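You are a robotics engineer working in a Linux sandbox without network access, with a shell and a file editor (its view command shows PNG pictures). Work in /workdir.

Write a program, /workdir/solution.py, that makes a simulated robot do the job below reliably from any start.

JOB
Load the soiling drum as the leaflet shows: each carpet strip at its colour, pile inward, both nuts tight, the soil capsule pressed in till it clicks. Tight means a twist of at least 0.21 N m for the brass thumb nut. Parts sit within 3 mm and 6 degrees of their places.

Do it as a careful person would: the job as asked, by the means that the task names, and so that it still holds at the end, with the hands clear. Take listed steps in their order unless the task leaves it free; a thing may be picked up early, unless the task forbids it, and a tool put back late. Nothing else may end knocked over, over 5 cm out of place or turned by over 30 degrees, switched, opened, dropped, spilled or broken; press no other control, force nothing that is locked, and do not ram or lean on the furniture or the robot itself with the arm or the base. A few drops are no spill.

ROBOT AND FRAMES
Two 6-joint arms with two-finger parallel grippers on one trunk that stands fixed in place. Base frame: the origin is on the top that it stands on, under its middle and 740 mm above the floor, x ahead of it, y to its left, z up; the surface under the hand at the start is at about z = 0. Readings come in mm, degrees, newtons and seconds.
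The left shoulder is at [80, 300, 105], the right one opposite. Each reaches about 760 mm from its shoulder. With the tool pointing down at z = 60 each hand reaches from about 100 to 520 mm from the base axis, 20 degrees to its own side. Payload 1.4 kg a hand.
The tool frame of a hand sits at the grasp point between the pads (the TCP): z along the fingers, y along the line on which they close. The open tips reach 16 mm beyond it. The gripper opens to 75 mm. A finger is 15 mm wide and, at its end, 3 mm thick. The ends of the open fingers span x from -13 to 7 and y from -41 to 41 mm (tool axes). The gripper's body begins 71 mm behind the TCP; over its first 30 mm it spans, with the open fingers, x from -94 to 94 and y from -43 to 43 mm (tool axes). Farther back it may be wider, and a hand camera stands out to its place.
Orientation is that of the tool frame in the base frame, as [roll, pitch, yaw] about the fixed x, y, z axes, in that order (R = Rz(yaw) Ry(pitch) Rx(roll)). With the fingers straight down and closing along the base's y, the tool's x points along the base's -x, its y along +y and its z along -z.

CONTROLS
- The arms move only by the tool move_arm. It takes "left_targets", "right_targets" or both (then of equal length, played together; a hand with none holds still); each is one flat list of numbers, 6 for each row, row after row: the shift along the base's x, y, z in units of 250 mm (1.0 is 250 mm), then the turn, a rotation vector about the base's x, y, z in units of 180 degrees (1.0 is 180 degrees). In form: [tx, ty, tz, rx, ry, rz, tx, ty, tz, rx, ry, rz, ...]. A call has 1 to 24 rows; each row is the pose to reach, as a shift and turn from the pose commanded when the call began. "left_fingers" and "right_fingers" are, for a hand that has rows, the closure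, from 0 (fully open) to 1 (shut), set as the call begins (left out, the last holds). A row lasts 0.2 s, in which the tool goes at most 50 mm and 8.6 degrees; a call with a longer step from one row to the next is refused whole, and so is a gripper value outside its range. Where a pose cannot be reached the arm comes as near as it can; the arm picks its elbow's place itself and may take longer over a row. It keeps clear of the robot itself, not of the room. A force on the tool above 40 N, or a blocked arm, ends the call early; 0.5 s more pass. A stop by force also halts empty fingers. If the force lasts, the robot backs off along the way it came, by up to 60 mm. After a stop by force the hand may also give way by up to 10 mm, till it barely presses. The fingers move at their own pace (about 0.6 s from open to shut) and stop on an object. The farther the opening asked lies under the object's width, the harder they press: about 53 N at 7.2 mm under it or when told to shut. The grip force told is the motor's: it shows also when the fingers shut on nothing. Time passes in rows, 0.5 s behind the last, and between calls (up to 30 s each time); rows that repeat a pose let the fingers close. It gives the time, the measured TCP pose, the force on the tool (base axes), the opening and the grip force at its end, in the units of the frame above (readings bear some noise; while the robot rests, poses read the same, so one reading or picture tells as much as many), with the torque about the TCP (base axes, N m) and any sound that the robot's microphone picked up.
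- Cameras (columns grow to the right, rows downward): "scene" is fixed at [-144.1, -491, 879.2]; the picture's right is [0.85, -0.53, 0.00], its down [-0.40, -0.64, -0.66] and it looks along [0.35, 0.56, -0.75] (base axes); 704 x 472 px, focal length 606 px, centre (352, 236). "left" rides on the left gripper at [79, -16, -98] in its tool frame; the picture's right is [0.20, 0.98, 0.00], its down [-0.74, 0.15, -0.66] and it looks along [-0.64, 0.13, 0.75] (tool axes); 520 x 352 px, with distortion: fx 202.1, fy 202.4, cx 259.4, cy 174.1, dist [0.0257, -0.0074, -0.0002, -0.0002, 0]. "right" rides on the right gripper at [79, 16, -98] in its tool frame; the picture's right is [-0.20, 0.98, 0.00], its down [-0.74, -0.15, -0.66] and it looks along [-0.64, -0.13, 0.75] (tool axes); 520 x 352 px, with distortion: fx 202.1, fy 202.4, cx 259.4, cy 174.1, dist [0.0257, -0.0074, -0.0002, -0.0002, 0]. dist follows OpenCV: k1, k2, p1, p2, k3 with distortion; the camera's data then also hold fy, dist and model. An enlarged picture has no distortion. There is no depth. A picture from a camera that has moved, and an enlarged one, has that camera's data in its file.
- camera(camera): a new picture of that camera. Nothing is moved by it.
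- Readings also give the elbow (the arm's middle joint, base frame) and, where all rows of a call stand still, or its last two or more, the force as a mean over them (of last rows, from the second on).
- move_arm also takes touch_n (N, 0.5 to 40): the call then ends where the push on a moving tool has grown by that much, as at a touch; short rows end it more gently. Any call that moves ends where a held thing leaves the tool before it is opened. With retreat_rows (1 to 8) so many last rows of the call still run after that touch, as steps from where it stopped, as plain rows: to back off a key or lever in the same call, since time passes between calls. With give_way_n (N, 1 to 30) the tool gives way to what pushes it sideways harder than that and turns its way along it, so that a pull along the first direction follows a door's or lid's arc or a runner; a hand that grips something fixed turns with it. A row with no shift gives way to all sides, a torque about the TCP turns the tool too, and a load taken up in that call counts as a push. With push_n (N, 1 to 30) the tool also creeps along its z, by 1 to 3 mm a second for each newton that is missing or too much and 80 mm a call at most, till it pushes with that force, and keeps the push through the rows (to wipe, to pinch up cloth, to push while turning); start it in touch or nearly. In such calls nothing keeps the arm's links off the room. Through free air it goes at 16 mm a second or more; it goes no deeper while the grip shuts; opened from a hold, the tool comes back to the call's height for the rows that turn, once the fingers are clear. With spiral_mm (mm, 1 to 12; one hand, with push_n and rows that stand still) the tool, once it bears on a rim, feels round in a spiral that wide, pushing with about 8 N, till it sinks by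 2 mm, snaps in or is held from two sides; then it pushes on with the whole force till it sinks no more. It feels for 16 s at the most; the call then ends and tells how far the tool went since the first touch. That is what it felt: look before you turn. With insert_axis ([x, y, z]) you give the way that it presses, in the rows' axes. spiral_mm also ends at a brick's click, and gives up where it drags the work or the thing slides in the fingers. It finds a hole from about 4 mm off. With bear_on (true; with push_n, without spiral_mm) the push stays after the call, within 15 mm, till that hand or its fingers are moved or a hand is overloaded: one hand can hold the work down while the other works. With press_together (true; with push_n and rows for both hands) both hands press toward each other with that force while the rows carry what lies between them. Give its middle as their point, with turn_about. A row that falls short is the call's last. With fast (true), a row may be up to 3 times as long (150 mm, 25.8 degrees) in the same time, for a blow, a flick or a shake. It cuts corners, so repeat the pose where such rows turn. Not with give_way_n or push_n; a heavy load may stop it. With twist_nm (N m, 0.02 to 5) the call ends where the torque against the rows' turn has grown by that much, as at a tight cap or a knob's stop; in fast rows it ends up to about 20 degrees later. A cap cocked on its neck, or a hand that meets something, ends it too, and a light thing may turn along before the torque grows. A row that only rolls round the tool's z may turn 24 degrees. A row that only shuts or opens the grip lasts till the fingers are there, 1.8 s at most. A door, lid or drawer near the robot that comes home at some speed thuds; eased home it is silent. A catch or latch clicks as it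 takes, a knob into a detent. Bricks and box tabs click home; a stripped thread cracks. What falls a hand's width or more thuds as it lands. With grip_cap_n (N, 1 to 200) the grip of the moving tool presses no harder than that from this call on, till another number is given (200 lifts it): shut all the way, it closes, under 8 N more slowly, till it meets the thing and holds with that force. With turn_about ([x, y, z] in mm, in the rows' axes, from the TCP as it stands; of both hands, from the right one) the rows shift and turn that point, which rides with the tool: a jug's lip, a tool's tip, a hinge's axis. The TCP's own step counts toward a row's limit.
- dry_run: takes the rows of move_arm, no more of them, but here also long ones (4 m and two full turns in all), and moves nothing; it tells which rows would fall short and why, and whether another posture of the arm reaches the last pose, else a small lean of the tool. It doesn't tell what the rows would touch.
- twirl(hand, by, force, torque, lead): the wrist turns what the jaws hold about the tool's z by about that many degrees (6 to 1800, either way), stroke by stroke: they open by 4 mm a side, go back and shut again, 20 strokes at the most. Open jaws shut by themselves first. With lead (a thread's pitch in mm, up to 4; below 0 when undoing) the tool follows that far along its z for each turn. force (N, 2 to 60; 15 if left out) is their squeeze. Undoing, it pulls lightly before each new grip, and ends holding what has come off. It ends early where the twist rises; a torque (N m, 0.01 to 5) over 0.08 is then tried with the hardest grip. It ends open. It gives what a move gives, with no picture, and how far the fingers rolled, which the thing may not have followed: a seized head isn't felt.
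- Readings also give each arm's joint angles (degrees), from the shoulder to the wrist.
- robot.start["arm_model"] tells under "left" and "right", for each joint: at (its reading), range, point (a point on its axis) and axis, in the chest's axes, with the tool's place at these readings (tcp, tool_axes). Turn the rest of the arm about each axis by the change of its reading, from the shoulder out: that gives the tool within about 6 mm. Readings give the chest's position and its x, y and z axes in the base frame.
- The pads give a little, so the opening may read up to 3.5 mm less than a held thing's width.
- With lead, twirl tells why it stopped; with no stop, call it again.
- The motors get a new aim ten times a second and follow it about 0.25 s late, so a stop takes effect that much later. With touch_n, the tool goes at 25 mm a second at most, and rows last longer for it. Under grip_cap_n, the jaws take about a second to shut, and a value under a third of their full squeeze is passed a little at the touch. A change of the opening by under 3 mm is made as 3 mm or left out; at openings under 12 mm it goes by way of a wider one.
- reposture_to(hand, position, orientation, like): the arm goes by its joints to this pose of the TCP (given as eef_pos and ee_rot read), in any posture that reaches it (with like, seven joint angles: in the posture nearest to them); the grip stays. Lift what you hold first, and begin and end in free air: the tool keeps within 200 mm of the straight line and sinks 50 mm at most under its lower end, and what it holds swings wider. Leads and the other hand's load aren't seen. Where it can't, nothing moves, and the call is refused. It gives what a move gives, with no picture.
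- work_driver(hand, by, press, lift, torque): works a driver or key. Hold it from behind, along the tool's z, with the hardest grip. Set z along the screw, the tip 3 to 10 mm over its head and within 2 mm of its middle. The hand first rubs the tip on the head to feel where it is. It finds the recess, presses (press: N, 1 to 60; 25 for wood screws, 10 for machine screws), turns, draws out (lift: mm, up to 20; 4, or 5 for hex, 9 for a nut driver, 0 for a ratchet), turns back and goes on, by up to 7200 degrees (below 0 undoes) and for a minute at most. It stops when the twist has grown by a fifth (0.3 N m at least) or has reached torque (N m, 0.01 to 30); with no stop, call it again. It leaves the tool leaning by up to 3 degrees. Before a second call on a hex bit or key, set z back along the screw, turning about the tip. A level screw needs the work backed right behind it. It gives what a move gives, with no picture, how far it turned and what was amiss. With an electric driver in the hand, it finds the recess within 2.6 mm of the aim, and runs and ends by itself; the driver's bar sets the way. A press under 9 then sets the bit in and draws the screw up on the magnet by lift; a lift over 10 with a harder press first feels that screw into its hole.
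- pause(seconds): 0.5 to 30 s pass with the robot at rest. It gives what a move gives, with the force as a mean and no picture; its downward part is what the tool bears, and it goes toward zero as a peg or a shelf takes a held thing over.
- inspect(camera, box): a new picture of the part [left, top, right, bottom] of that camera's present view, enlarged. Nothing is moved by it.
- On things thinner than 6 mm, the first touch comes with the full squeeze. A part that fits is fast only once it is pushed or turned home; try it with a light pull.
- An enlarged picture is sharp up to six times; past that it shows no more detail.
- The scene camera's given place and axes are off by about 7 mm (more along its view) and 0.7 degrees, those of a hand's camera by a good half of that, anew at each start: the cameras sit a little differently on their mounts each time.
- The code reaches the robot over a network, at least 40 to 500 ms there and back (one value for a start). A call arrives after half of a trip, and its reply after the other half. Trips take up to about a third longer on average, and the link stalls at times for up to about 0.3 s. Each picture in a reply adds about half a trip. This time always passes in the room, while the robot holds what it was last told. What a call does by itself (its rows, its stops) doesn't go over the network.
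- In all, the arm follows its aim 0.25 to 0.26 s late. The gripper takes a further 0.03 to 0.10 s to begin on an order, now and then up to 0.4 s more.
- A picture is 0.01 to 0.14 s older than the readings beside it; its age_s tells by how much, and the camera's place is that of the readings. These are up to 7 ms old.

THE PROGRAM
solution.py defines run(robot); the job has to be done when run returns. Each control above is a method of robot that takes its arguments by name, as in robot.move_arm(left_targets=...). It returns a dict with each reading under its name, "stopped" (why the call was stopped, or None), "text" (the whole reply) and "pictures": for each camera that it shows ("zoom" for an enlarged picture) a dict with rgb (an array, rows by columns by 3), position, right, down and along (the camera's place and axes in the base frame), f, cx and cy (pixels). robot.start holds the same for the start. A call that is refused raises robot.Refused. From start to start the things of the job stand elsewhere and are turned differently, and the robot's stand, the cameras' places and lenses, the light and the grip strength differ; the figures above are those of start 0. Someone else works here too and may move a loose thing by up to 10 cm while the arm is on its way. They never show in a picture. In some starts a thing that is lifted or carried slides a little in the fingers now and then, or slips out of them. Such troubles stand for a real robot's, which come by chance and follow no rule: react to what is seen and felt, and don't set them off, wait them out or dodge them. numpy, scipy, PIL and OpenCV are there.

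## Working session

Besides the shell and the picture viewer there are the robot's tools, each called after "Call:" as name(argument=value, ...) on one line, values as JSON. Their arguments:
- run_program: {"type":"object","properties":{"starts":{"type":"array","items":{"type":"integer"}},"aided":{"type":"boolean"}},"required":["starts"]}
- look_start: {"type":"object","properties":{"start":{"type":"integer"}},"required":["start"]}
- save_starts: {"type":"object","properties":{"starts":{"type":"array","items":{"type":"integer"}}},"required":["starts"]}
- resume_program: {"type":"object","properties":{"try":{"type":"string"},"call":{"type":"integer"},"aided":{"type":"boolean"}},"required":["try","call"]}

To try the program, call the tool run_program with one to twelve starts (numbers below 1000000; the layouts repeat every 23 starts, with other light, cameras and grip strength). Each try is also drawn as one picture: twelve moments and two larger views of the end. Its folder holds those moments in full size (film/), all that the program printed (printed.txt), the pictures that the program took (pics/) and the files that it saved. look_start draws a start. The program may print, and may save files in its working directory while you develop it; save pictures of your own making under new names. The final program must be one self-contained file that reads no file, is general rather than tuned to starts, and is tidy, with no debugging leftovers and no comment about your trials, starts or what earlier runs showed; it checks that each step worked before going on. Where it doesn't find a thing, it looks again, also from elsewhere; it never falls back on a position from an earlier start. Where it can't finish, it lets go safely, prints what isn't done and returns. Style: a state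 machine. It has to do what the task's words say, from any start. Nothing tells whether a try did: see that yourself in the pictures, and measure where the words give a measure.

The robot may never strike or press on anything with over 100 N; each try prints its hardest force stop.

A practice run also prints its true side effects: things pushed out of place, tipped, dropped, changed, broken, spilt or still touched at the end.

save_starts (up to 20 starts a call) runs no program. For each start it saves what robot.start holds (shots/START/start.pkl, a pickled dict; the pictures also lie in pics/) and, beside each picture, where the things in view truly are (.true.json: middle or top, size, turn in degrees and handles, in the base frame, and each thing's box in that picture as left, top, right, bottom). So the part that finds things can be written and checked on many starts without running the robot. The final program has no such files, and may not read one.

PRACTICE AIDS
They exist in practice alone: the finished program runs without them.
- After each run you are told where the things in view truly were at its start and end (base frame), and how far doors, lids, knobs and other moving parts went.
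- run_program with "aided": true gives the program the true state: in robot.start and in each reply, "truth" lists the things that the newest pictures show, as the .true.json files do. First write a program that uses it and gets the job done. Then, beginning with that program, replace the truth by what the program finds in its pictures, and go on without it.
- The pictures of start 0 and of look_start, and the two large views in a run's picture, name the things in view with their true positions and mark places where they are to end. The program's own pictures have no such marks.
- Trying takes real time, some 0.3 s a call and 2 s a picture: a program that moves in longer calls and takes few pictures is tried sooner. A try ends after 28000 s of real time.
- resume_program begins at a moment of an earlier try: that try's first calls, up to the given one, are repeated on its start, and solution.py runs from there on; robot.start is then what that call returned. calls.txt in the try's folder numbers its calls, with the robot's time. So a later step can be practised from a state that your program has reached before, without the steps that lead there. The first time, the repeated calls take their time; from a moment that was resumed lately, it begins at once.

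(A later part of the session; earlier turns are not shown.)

```bash
cd /workdir && ls && wc -l src/*.py && cat src/60_job.py
```

```text
build.py
cams5.pkl
dev
devlib.py
drumfit.py
final_038.py
final_051.py
kin.py
lib0.py
m1.py
m2.py
m3.py
m4.py
m5.py
pics
runs
shots
solution.py
src
src_027
src_036
src_048
src_050
src_055
start0
t1.py
t10.py
t11.py
t12.py
t13.py
t2.py
t3.py
t4.py
t5.py
t6.py
t7.py
t8.py
t9.py
tools_montage.py
v
vis0.py
   114 src/10_geometry.py
   209 src/20_vision.py
   314 src/30_things.py
   366 src/40_arm.py
   185 src/50_bench.py
   193 src/52_strip.py
   576 src/54_loose.py
   337 src/56_fasten.py
   126 src/60_job.py
  2420 total
# ---------------------------------------------------------------- the state machine

class Job:
    """Each state is a method that does its step and names the next state."""

    TRIES = 7

    def __init__(self, robot):
        self.bench = Bench(robot)
        self.parts = None
        self.failures = 0
        self.falls = 0
        self.state = "wake"

    @property
    def part(self):
        return self.parts[0]

    def note(self, trouble):
        print("%s, %s: %s" % (self.part.name if self.parts else "bench", self.state, trouble))
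        self.failures += 1

    def step(self):
        snap(self, self.state)
        dbg('==', self.state, self.part.name if self.parts else '')
        try:
            self.state = getattr(self, self.state)()
        except Trouble as trouble:
            self.note(trouble)
            self.state = "end" if self.state == "stop" else "recover" if self.failures < self.TRIES else "stop"

    def wake(self):
        bench = self.bench
        for arm in (bench.left, bench.right):
            bench.park(arm)
        for arm in (bench.left, bench.right):
            bench.find_fingers(arm)
        return "survey"

    def survey(self):
        bench = self.bench
        bench.find_drum()
        bench.find_studs(bench.calibrate(bench.left))
        bench.take_over(bench.right)
        bench.calibrate(bench.right)
        bench.find_mast()
        strips = [Strip(bench, colour, i) for colour in ("cream", "red") for i in range(3)]
        nut = Nut(bench)
        self.parts = [*strips, Tumbler(bench, bench.left, bench.right), Ring(bench, bench.left),
                      Lid(bench, bench.right), nut, Nut(bench, nut), Capsule(bench)]
        return "find"

    def find(self):
        self.part.find()
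        return "draw_out" if self.part.cramped else "pick"

    def find_fallen(self):
        """A strip that has toppled is a step of its own, which ends with the strip in the left hand."""
        self.part.fallen = False
        strip = FallenStrip(self.part)
        strip.find()
        self.parts.insert(0, strip)
        self.falls, self.failures = self.falls + 1, 0
        return "draw_out" if strip.cramped else "pick"

    def draw_out(self):
        self.part.draw_out()
        self.failures += 1
        return "find"

    def pick(self):
        self.part.pick()
        return "place"

    def place(self):
        self.part.place()
        return "check"

    def check(self):
        if self.part.check():
            return "secure"
        self.note("it is not in its place")
        return "mend" if self.failures < self.TRIES else "stop"

    def mend(self):
        return "check" if self.part.mend() else "find"

    def secure(self):
        self.part.secure()
        self.parts.pop(0)
        self.failures = 0
        return "stop" if not self.parts else "place" if self.part.in_hand() else "find"

    def recover(self):
        """Get clear, and go on from where the part now is."""
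        if self.parts is None:
            return "wake"
        part = self.part
        if part.fallen and self.falls < self.TRIES:
            return "find_fallen"
        self.bench.call("pause", seconds=0.5)
        if not part.in_hand():
            part.let_go()
        part.arm.lift(30)
        if part.in_hand() and (part.cramped or part.stands_alone and self.failures % 2 == 0):
            part.put_back()
            return "find"
        return "place" if part.in_hand() else "find" if part.picked_at is None else "check"

    def stop(self):
        if self.parts is None:
            print("Not done: the whole job")
        elif self.parts:
            print("Not done:", ", ".join(dict.fromkeys(part.name for part in self.parts)))
            if self.part.in_hand():
                self.part.put_back()
            self.part.let_go()
        for arm in (self.bench.left, self.bench.right):
            self.bench.park(arm)
        return "end"


def run(robot):
    job = Job(robot)
    while job.state != "end":
        job.step()
```

```bash
cd /workdir && cat src/54_loose.py
```

```text
class LoosePart(Part):
    """A part that lies anywhere on the top, and may be moved while the hand is on its way."""

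    stands_alone = True
    shape = None
    size = 0.0
    level = 0.0
    turn = 0
    spread = (5, 5, 1.2, 0.5, 0.5, 5)
    opening = FULL_OPENING
    force = 200.0
    seen = None

    def __init__(self, bench, *arms):
        super().__init__(bench, arms[0])
        self.arms = arms
        self.tried = []
        self.grasp = None

    def spots(self, view):
        """Places in this view where the part may be."""
        raise NotImplementedError

    def grasps(self):
        """Arms and tool poses that grip the part where it lies, the better ones first."""
        raise NotImplementedError

    def rough_grasps(self):
        """Those that will do to draw the part out of a cramped place."""
        return ()

    def extent(self, T, margin):
        return apply(T, grid(*[(-self.size - margin, self.size + margin)] * 2, (0,)))

    def match(self, view, guess, reach, turn):
        step, yaws = max(1.5, reach / 12), span(turn, 8)
        guess = at(z=self.level - guess[2, 3]) @ guess
        start = search(view, self.shape, around(guess, step, reach, reach, 2 * (self.spread[2] // 2), yaws), step)
        return Fit([(view, self.shape)], start, self.spread, (3.5, 2.2, 1.5, 1, 0.7))

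    def fit(self, view, guess, reach, turn):
        """The part's pose, if it lies within this reach and turn of the guess."""
        fit = self.match(view, guess, reach, turn)
        dbg('fit', self.name, P6(fit.T), P6(inv(guess) @ fit.T)[:3], fit.hits, round(fit.share, 2))
        return fit.T if fit.share > 0.42 and fit.hits > 24 else None

    def spot_in(self, arm, view):
        """The part's pose, if it is at one of the likely places of this view."""
        seen = [self.bench.drum[:3, 3]]
        for spot in self.spots(view):
            fresh = norm(spot[:2] - seen[0][:2]) > FLANGE_R and norm(np.array(seen) - spot, axis=1).min() > 12
            if fresh and len(seen) < 5:
                seen.append(spot)
                guess = at(spot[0], spot[1], self.level)
                found = self.fit(arm.look(self.extent(guess, 30)), guess, 20, self.turn)
                if found is not None:
                    return found
        return None

    def find(self):
        self.picked_at = None
        for arm in dict.fromkeys([*self.arms, self.bench.left, self.bench.right]):
            self.bench.take_over(arm)
            arm.rise()
            arm.grip(FULL_OPENING)
            for view in self.bench.scan(arm, None if self.lying is None else self.lying[:3, 3]):
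                found = self.spot_in(arm, view)
                if found is not None:
                    self.lying = upright(found) if tip_of(found) < 6 else found
                    return self.choose_grasp()
        raise Trouble("it is not found")

    def best_of(self, grasps):
        """The first untried grasp with room enough round it, else the one with the most."""
        best, room = None, 0.0
        for arm, T in grasps:
            clearance = min(12.0, self.bench.clearance(arm, T, self.opening))
            fresh = all(other is not arm or norm(gap(T, tried)) > 5 for other, tried in self.tried)
            if fresh and clearance > room and arm.comes_down_to(T):
                self.bench.take_over(arm)
                if arm.keeps_clear(T):
                    best, room = (arm, T), clearance
        return best

    def choose_grasp(self):
        best = self.best_of(self.grasps())
        self.cramped = best is None
        best = best or self.best_of(self.rough_grasps())
        self.tried = [] if best is None else self.tried + [best]
        if best is None:
            raise Trouble("it cannot be gripped where it lies")
        self.arm, self.grasp = best[0], inv(self.lying) @ best[1]
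        dbg('grasp', self.arm.side, self.cramped, P6(best[1])[:3], bearing(-best[1][:3, 0]), tilt_of(best[1]))

    def pick(self):
        arm = self.arm
        self.bench.take_over(arm)
        arm.rise()
        arm.travel(arm.raised(self.lying @ self.grasp, SAFE_Z))
        arm.grip(self.opening)
        for height, reach in ((55, 30), (25, 8)):
            arm.travel(arm.eased(at(z=height) @ self.lying @ self.grasp), stride=20)
            found = self.fit(arm.look(self.extent(self.lying, reach + 8)), self.lying, reach, 0)
            if found is None:
                raise Trouble("it is no longer where it was")
            self.lying = found
        self.take(self.grasp, self.force)
        arm.lift(18)

    def set_downs(self, point):
        """Tool poses that set the gripped part down at this point."""
        yield at(*point[:2], self.level) @ rz(self.arm.azimuth(point) - bearing(-self.grasp[:3, 0])) @ self.grasp

    def free_place(self):
        """A bare place with room round it, which both arms reach, as a pose for the tool that grips the part."""
        bench, arm = self.bench, self.arm
        middle = (bench.left.foot + bench.right.foot) / 2
        keep_off = [(bench.drum[:3, 3], FLANGE_R + 55), (middle, 75), (bench.left.foot, 140), (bench.right.foot, 140)]

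        def room(point):
            return min(norm((point - other)[:2]) - radius for other, radius in keep_off)

        points = [middle + (x, y, 0) for x, y in grid(np.arange(60, 200, 20), span(220, 20))]
        points = sorted((p for p in points if room(p) > 0),
                        key=lambda p: (-min(room(p), 35), norm(p - self.lying[:3, 3])))
        for view in bench.scan(arm, points[0]):
            for point in (p for p in points if norm(p - view.eye) < 400 and is_bare(view, p * (1, 1, 0), 48)):
                for T in self.set_downs(point):
                    if bench.clearance(arm, T, self.opening) > 5 and arm.comes_down_to(T) and arm.keeps_clear(T):
                        return T
        raise Trouble("there is no free place to draw it to")

    def draw_out(self):
        place = self.free_place()
        dbg('place', P6(place)[:3])
        self.pick()
        self.picked_at = place
        self.put_back()
        self.lying = upright(place @ inv(self.grasp))


def middles(patches):
    return [patch.mean(0) for patch in sorted(patches, key=len, reverse=True)]


class FallenStrip(LoosePart):
    """A strip that lies on a face. The left hand lays it out, the right one holds it up for the left."""

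    widths = (34, 54)
    size = 48.0
    turn = 90
    opening = 68.0
    force = 18.0
    carry_z = SAFE_Z
    pile_up = False

    def __init__(self, strip):
        super().__init__(strip.bench, strip.bench.left, strip.bench.right)
        self.name, self.strip, self.lying = strip.name, strip, strip.lying

    @property
    def level(self):
        return 1.5 if self.pile_up else 9.5

    def shape(self, eye):
        return flat_strip_shape(eye, self.strip.colour if self.pile_up else "back")

    def spots(self, view):
        mask = (warm_mask(view) & ~colour_mask(view, "orange", 0.7)).astype(np.uint8)
        for T in self.bench.standing.values():
            corners = view.project(apply(T, grid((-5, 13), (-28, 28), (-70, 3))))
            cv2.fillConvexPoly(mask, cv2.convexHull(corners.astype(np.int32)), 0)
        mask = cv2.morphologyEx(mask, cv2.MORPH_OPEN, np.ones((9, 9), np.uint8))
        return middles(blobs(view, mask, self.level, 700, 7000))

    def fit(self, view, guess, reach, turn):
        """It may lie on the top or on the rack's dividers, or lean a little."""
        tints, ray = view.tints(0.2), view.eye - guess[:3, 3]
        guesses = [pose(ray * z / ray[2]) @ guess for z in ((0, 14, 28) if turn else (0,))]
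        poses = np.concatenate([around(T, 5, reach, reach, 0, span(turn, 9)) for T in guesses])
        for _ in range(2):
            start = search(tints, self.shape, poses, 5)
            self.pile_up = speckle(view, start) > 0.06
        start = search(tints, self.shape, around(start, 2.5, 5, 5, 10, span(6, 3), span(10, 10), span(14, 7)), 2.5)
        fit = Fit([(tints, self.shape)], start, (5, 5, 8, 8, 8, 5), (4, 2.5, 1.5, 1), contrast=5)
        dbg('fit', self.name, P6(fit.T), tilt_of(fit.T), fit.hits, round(fit.share, 2), speckle(view, start))
        if fit.share < 0.72 or fit.hits < 22 or tilt_of(fit.T) > 30:
            return None
        if tilt_of(fit.T) > 10:
            return fit.T
        z = self.level + DIVIDER_Z * (fit.T[2, 3] > self.level + DIVIDER_Z / 2)
        return pose(view.on_level(view.project(fit.T[:3, 3]), z)[0]) @ rz(bearing(fit.T[:3, 0]))

    def across(self, end, along, lean):
        """The grasp by the long edges, the fingertips just under the backing but over the dividers."""
        floor = (DIVIDER_Z + 3) * (self.lying[2, 3] > DIVIDER_Z)
        return self.lying @ rz(end) @ pinch((along, 0, max(-4.5, floor - self.lying[2, 3])), 0, lean, FINGERTIP)

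    def grasps(self):
        if self.lying[2, 3] < 15 and tilt_of(self.lying) < 6:
            for lean, end in grid((8, 16), (0, 180)):
                yield self.bench.right, self.across(end, -12, lean)

    def rough_grasps(self):
        for lean, along, end in grid((8, 0, 16, -10, 26, -20, 36), (-12, -28, 4, 20), (0, 180)):
            yield self.bench.left, self.across(end, along, lean)

    def hand_over(self):
        """The left hand takes the held strip by its upper end."""
        strip, arm = self.strip, self.strip.arm
        guess = self.carried @ rz(180 * (self.held[0, 0] > 0)) @ at(x=43) @ ry(90) @ rz(180 * self.pile_up)
        arm.travel(arm.raised(guess @ at(z=45) @ strip.grasp, 240))
        arm.grip(44)
        arm.travel(guess @ at(z=45) @ strip.grasp, stride=20)
        view = arm.look(apply(guess, grid((-20, 25), (-40, 40), (-100, 15)))).tints(0.4)
        start = search(view, strip_edge_shape, around(guess, 2, 12, 8, 10, (0,), (0,), span(6, 2)), 2)
        fit = Fit([(view, strip_edge_shape)], guess, (8, 4, 5, 2, 4, 2), (3, 2, 1, 0.5), start, 4)
        dbg('offered', P6(inv(guess) @ fit.T), fit.hits, round(fit.share, 2))
        if fit.share < 0.4:
            raise Trouble("it is not seen in the right hand")
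        strip.lying, in_rack = fit.T, strip.picked_at
        strip.take(strip.grasp)
        strip.picked_at = in_rack

    def place(self):
        arm, left = self.arm, self.bench.left
        arm.rise()
        arm.travel(pinch((arm.foot + left.foot) / 2 + (110, 0, 120), arm.azimuth(left.foot) + 15, 68, 0))
        try:
            self.hand_over()
        except Trouble:
            self.strip.let_go(20)
            left.lift(50)
            self.bench.park(left)
            raise
        self.let_go(16)
        arm.shift(-70 * arm.tool[:3, 2])

    def check(self):
        self.bench.park(self.arm)
        return self.strip.in_hand()


class Tumbler(LoosePart):
    name = "tumbler"
    widths = (34, 48)
    shape = staticmethod(tumbler_shape)
    size = 30.0
    turn = 56
    opening = 62.0
    LEAN = 23.0
    LOWEST_HAND_Z = 51.0

    def spots(self, view):
        return middles(blobs(view, merged(colour_mask(view, "yellow", 0.5), 9), TUMBLER_Z, 750, 3500))

    def across(self, yaw, lean):
        """The grasp across the upper balls at this heading in the tumbler's frame."""
        middle = 7.25 * np.cos(np.radians(3 * (yaw - 60))) * heading(yaw) + UP * BALLS[0, 2]
        return self.lying @ pinch(middle, yaw, lean, 12.5)

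    def grasps(self):
        for lean in (self.LEAN, self.LEAN + 5, self.LEAN - 5):
            for arm in self.arms:
                for yaw in (60, 180, 300):
                    yield arm, self.across(yaw, lean)

    def rough_grasps(self):
        for lean, askew, yaw in grid((0, 12, 24, 34), (0, 30, 10, -10, 20, -20), range(0, 360, 60)):
            for arm in self.arms:
                yield arm, self.across(yaw + askew, lean)

    def measure(self):
        """See how the tumbler sits in the fingers."""
        view = self.arm.look(apply(self.carried, grid((-35, 35), (-35, 35), (0, 40))))
        start = search(view, tumbler_shape, around(self.carried, 1.5, 3, 3, 3, (0,), span(8, 4), span(8, 4)), 1.5)
        fit = Fit([(view, tumbler_shape)], self.carried, (2, 2, 2, 6, 6, 4), (3, 2, 1, 0.7), start)
        dbg('held', P6(inv(self.carried) @ fit.T), round(fit.share, 2), self.arm.width)
        if fit.share > 0.5:
            self.held = inv(self.arm.tool) @ fit.T

    def approach(self):
        """The hand's heading in the drum: the balls then lie as in the leaflet, and the camera misses the studs."""
        drum = self.bench.drum
        yaws = bearing(drum[:3, 0]) + np.array([76.5, 196.5, 316.5])
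        return yaws[np.abs(wrap(yaws - self.arm.azimuth(drum[:3, 3]))).argmin()]

    def over(self, z):
        """The tool pose that has the tumbler on the drum's axis with its lowest point at the height z."""
        middle = apply(self.bench.drum, UP * z)
        askew = wrap(bearing((pinch((0, 0, 0), 0, self.LEAN) @ self.held)[:3, 0]) - 60, 120)
        tool = pinch((0, 0, 0), self.approach() - np.clip(askew, -16, 8), self.LEAN, 0)
        foot, balls = (tool @ self.held)[:3, 3], apply(tool @ self.held, BALLS)
        return self.arm.eased(pose(middle) @ at(-foot[0], -foot[1], BALL_R - balls[:, 2].min()) @ tool, middle)

    def sink_to(self, target):
        """Steer to this pose inside the drum by the sight of the drum."""
        arm = self.arm
        if arm.tool[2, 3] > target[2, 3] + 15:
            arm.lower(at(z=11) @ target)
            self.bench.glance(arm)
        strain = np.zeros(6)
        for _ in range(4):
            strain += arm.settle(target, 0.8, 3)
            held_up = norm(strain[:3]) > 10
            if held_up:
                arm.glide(nudged(arm.tool, -0.7 * strain))
            self.bench.glance(arm)
            dbg('sunk', arm.force, gap(target, arm.tool), arm.tool[2, 3], norm(strain[:3]))
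            if held_up or norm(gap(arm.tool @ at(z=25), target @ at(z=25))[:2]) < 1.1:
                break
        if arm.tool[2, 3] > target[2, 3] + 9:
            raise Trouble("the hand does not get down into the drum")

    def set_down(self):
        """Let go just over the floor. The fingers would bear on the strips if the hand went any lower."""
        self.sink_to(self.over(FLOOR_Z + max(2.5, self.LOWEST_HAND_Z - self.over(FLOOR_Z)[2, 3])))
        dbg('lag', self.arm.force, P6(inv(self.bench.drum) @ self.carried), self.arm.tool[2, 3])
        self.let_go(4.5)
        self.arm.lift(50)

    def place(self):
        arm = self.arm
        arm.rise(self.carry_z)
        arm.travel(self.over(STUD_TOP + 15))
        arm.glide(self.over(STUD_TOP - 15))
        self.bench.sight_drum(arm)
        self.measure()
        arm.settle(self.over(FLANGE_Z), 1.5, 2)
        self.set_down()

    def check(self):
        self.bench.overview()
        floor = self.bench.drum @ at(z=FLOOR_Z)
        view = self.bench.left.look(self.extent(floor, 20)).tints(0.4)
        start = search(view, tumbler_shape, around(floor, 2, 18, 18, 0, span(self.turn, 8)), 2)
        fit = Fit([(view, tumbler_shape)], start, (5, 5, 0.5, 0.5, 0.5, 5), (3, 2, 2), contrast=4)
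        dbg('check', P6(inv(floor) @ fit.T), fit.hits, round(fit.share, 2))
        self.seen = at(z=FLOOR_Z - fit.T[2, 3]) @ upright(fit.T) if fit.share > 0.42 else None
        return self.seen is not None and norm(gap(floor, self.seen)[:2]) < 2.3

    def mend(self):
        """Take it again and set it in the middle. Turned toward a corner, the fingers get down far enough."""
        if self.seen is None:
            return False
        arm = self.arm = self.bench.left
        askew = wrap(bearing(self.seen[:3, 0]) + 60 - self.approach(), 120)
        pair = apply(self.seen, UP * BALLS[0, 2]) + 7.25 * heading(self.approach() + askew)
        yaw, mouth = self.approach() + 13.5, apply(self.bench.drum, UP * (FLOOR_Z + STRIP_LENGTH))
        middle = mouth + 7 * heading(yaw) + UP * (pair[2] - mouth[2])
        if abs(askew) > 15 or norm(pair - middle) > 9:
            raise Trouble("it lies where the fingers cannot take it")
        swing = np.degrees(np.cross(pair - middle, UP) / (mouth[2] - pair[2]))
        grasp = pose(mouth, swing) @ pose(-mouth) @ pinch(middle, yaw, self.LEAN + 2, 12.5)
        arm.travel(arm.eased(at(z=95) @ grasp))
        arm.grip(47)
        self.sink_to(grasp)
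        if not self.widths[0] < arm.grip(0, 20.0) < self.widths[1]:
            raise Trouble("the grip missed")
        self.held = at(y=-apply(inv(arm.tool), pair)[1]) @ inv(arm.tool) @ self.seen
        dbg('pinched', arm.width, apply(self.held, BALLS[::2]).ravel())
        arm.shift(UP * 5)
        self.set_down()
        return True


class Ring(LoosePart):
    name = "seal ring"
    widths = (5, 12.5)
    shape = staticmethod(ring_shape)
    size = RING_OUTER
    spread = (5, 5, 6, 2, 2, 0.1)
    opening = 34.0

    def spots(self, view):
        """The centres of circles through the orange patches."""
        found = []
        for patch in sorted(blobs(view, colour_mask(view, "orange", 0.6), 8, 900, 15000), key=len, reverse=True):
            xy = patch[:, :2]
            x, y, rest = np.linalg.lstsq(np.c_[2 * xy, np.ones(len(xy))], (xy ** 2).sum(1), rcond=None)[0]
            if 55 ** 2 < rest + x * x + y * y < 95 ** 2:
                found.append(np.array([x, y, 0]))
        return found

    def grasps(self):
        """By the wall, with the ring to the left of the fingers."""
        middle = self.lying[:3, 3]
        for lean, roll in grid((0, 10, 20, 30), (-55, -70, -40, -85, -25, -10, 10, 30)):
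            yaw = self.arm.azimuth(middle) + roll
            yield self.arm, pinch(middle + (RING_INNER + RING_OUTER) / 2 * heading(yaw - 90) + UP * 8, yaw, lean)

    def measure(self):
        arm = self.arm
        view = arm.look()
        start = search(view, ring_shape, around(self.carried, 1.5, 4, 4, 6, (0,), span(4, 2), span(4, 2)), 1.5)
        fit = Fit([(view, ring_shape)], self.carried, (3, 3, 3, 3, 3, 0.1), (3, 2, 1, 0.7), start)
        dbg('held', P6(inv(self.carried) @ fit.T), round(fit.share, 2), arm.width)
        if fit.share > 0.4:
            self.held = inv(arm.tool) @ fit.T

    def over(self, z):
        """The tool pose that has the ring round the drum's axis at the height z."""
        drum = self.bench.drum
        side = min((0, 180), key=lambda a: norm(apply(drum, 70 * heading(a)) - self.arm.foot))
        ring = drum @ at(z=z) @ rz(side - bearing(inv(self.held)[:3, 3]))
        return self.arm.eased(ring @ inv(self.held), ring[:3, 3], 1.5)

    def place(self):
        arm = self.arm
        arm.rise(self.carry_z)
        arm.travel(arm.drawn_in(270), self.over(STUD_TOP + 18))
        self.bench.sight_drum(arm)
        self.measure()
        arm.settle(self.over(STUD_TOP + 8))
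        arm.settle(self.over(97))
        self.bench.sight_drum(arm)
        self.measure()
        arm.settle(self.over(COLLAR_Z + 5), 0.6, 3)
        dbg('aim', P6(inv(self.bench.drum) @ self.carried))
        arm.lower(self.over(FLANGE_Z), 3, 6)
        arm.stir(2.0, 1.5)
        dbg('lag', P6(inv(self.bench.drum) @ self.carried), arm.force)
        self.let_go(6)
        self.bench.landmarks["drum"] = np.eye(4), ringed_drum_shape
        self.bench.landmarks.update({way: (at(0, way * STUD_R), stud_shape) for way in (-1, 1)})
        arm.lift(45)

    def check(self):
        view = self.bench.watch()
        seat = self.bench.drum @ at(z=FLANGE_Z)
        start = search(view, ring_shape, around(seat, 1.5, 12, 12, 3), 1.5)
        fit = Fit([(view, ring_shape)], seat, (6, 6, 3, 3, 3, 0.1), (3, 1.5, 0.8), start)
        off = inv(seat) @ fit.T
        dbg('check', P6(off), fit.share)
        self.seen = fit.T if fit.share > 0.4 else None
        return self.seen is not None and norm(off[:2, 3]) < 2.3 and tilt_of(off) < 1.1

    def mend(self):
        """A ring that rides on the collar stands out on its low side. Push that in, clear of the studs."""
        if self.seen is None:
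            return False
        arm, drum = self.arm, self.bench.drum
        off = inv(drum) @ self.seen
        sides = [*range(-60, 61, 5), *range(120, 241, 5)]
        outward = drum[:3, :3] @ max(map(heading, sides), key=lambda side: side @ (off[:3, 3] + 200 * off[:3, 2]))
        yaw = arm.azimuth(drum[:3, 3]) + wrap(bearing(outward) + 90 - arm.azimuth(drum[:3, 3]), 180)

        def tips(radius, z):
            point = drum[:3, 3] + outward * radius + UP * z
            return arm.eased(pinch(point, yaw, 0, FINGERTIP), point)

        clear = RING_OUTER + norm(off[:2, 3]) + 13
        arm.travel(tips(clear, SAFE_Z))
        arm.grip(0, 20.0)
        arm.settle(tips(clear, FLANGE_Z + 7), 1.5, 2)
        arm.glide(tips(RING_OUTER + 1, FLANGE_Z + 7), 3)
        arm.glide(tips(clear, FLANGE_Z + 12))
        arm.rise()
        return True

    def secure(self):
        self.bench.landmarks["ring"] = at(*(inv(self.bench.drum) @ self.seen)[:2, 3], FLANGE_Z), ring_rim_shape


class Lid(LoosePart):
    name = "lid"
    widths = (30, 39)
    shape = staticmethod(lid_shape)
    size = 85.0
    turn = 90
    opening = 56.0
    LEAN = 25.0

    def spots(self, view):
        return middles(blobs(view, dark_mask(view), KNOB_TOP / 2, 650, 2200))

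    def fit(self, view, guess, reach, turn):
        knob = search(view, knob_shape, around(guess, 1.5, reach, reach), 1.5)
        knob = Fit([(view, knob_shape)], knob, (5, 5, 1, 0.3, 0.3, 0.1), (3, 2, 1))
        if knob.share < 0.6:
            return None
        start = search(view, holes_shape, around(knob.T, 1.5, 3, 3, 0, span(max(turn, 4), 1)), 1.0)
        fit = Fit([(view, lid_shape)], start, (5, 5, 2, 0.7, 0.7, 3), (3, 2, 1, 0.7), contrast=5)
        dbg('fit', self.name, P6(fit.T), P6(inv(guess) @ fit.T)[:3], fit.hits, round(fit.share, 2), knob.share)
        return upright(fit.T) if fit.share > 0.5 else None

    def grasps(self):
        """By the knob, turned so that the arm reaches the drum and the camera sees both holes there."""
        drum = self.bench.drum
        toward = wrap(self.arm.azimuth(drum[:3, 3]) - bearing(drum[:3, 0]), 180)
        for roll, turn in grid((20, 10, 0, 30), (0, 180)):
            yield self.arm, self.lying @ pinch(UP * (KNOB_TOP - 11), toward - roll * np.sign(toward) + turn, self.LEAN)

    def measure(self, eye):
        """See from the camera of the arm eye where the held lid is."""
        guess = self.carried
        view = eye.look(apply(guess, spokes(12) * (LID_R + 8) + UP * LID_TOP))
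        holes = holes_shape if eye is self.arm else near_hole_shape
        start = search(view, lid_body_shape, around(guess, 1.5, 6, 6, 7.5, (0,), span(3, 1.5), span(3, 1.5)), 1.5)
        body = Fit([(view, lid_body_shape)], guess, (3, 3, 3, 3, 3, 0.01), (2, 1, 0.6), start, 5)
        starts = [search(view, holes, around(body.T @ rz(a), 0.75, y=1.5, yaws=span(4, 0.4)), 0.75) for a in span(24, 8)]
        start = max(starts, key=lambda T: Fit([(view, holes)], T, (1, 1, 0.1, 0.1, 0.1, 1), (0.8, 0.6), contrast=5).hits)
        fit = Fit([(view, lid_body_shape), (view, holes)], guess, (2, 2, 2, 3, 3, 3), (1.2, 0.8, 0.6), start, 5)
        dbg('held', eye.side, P6(inv(guess) @ fit.T), round(fit.share, 2), self.arm.width)
        dbg('   at', P6(inv(self.bench.drum) @ fit.T))
        if fit.share < 0.35:
            raise Trouble("it is not seen in the hand")
        self.held = inv(self.arm.tool) @ fit.T

    def seat(self, lid):
        """The lid's place nearest to this pose."""
        return max((self.bench.drum @ rz(a) for a in (0, 180)), key=lambda T: T[:3, 0] @ lid[:3, 0])

    def holes(self):
        """The mouths of the held lid's holes, measured from the tops of their studs."""
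        ends = grid((0,), (-STUD_R, STUD_R), (0,))
        return apply(inv(self.seat(self.carried)) @ self.carried, ends) - ends - UP * STUD_TOP

    def over(self, z):
        """The tool pose that has the lid's holes over the studs, its foot at the height z."""
        drum = self.bench.drum
        lids = [drum @ at(z=z) @ rz(a) for a in (0, 180)]
        lid = min(lids, key=lambda T: (T @ inv(self.held))[:3, 0] @ heading(self.arm.azimuth(drum[:3, 3])))
        return self.arm.eased(lid @ inv(self.held), lid[:3, 3], 1.5)

    def thread(self, eye):
        """Line the holes up just over the studs and set them on. True if both studs went in."""
        arm = self.arm
        arm.glide(self.over(STUD_TOP + 9))
        for _ in range(4):
            arm.settle(self.over(STUD_TOP + 5), 0.6, 2)
            self.measure(eye)
            dbg('holes', self.holes().ravel())
            if norm(self.holes()[:, :2], axis=1).max() < 1.0:
                break
        arm.shift(-UP * (self.holes()[:, 2].mean() + 5), stride=3)
        for radius in (0.0, 3.0, 4.5):
            if radius:
                arm.stir(radius, 1.5)
            self.measure(eye)
            dbg('lag', arm.force, self.holes().ravel())
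            if self.holes()[:, 2].max() < -2.2:
                return True
        arm.lift(20)
        self.measure(eye)
        return False

    def place(self):
        arm, eye = self.arm, self.bench.left
        if self.carried[2, 3] < LID_Z:
            self.measure(arm)
        self.bench.watch()
        arm.rise(self.carry_z)
        arm.travel(self.over(STUD_TOP + 18))
        self.measure(eye)
        if not any(self.thread(eye) for _ in range(3)):
            raise Trouble("it does not go over the studs")
        lag = arm.lower(self.over(LID_Z - 2), 4)
        dbg('lag', lag, arm.force, self.holes().ravel())
        if lag > 12:
            raise Trouble("it sticks on the studs")
        self.let_go(14)
        arm.lift(30)

    def check(self):
        self.bench.park(self.arm)
        view = self.bench.watch()
        seat = self.bench.drum @ at(z=LID_Z)
        fit = Fit([(view, lid_body_shape)], seat, (3, 3, 5, 3, 3, 1), (5, 3, 1.5, 0.8), contrast=5)
        off = inv(seat) @ fit.T
        dbg('check', P6(off), fit.share)
        self.lying = fit.T
        return fit.share > 0.5 and norm(off[:3, 3]) < 2.5 and tilt_of(off) < 1.5

    def secure(self):
        self.bench.landmarks["lid"] = at(*(inv(self.bench.drum) @ self.lying)[:2, 3], LID_Z), lid_body_shape
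```

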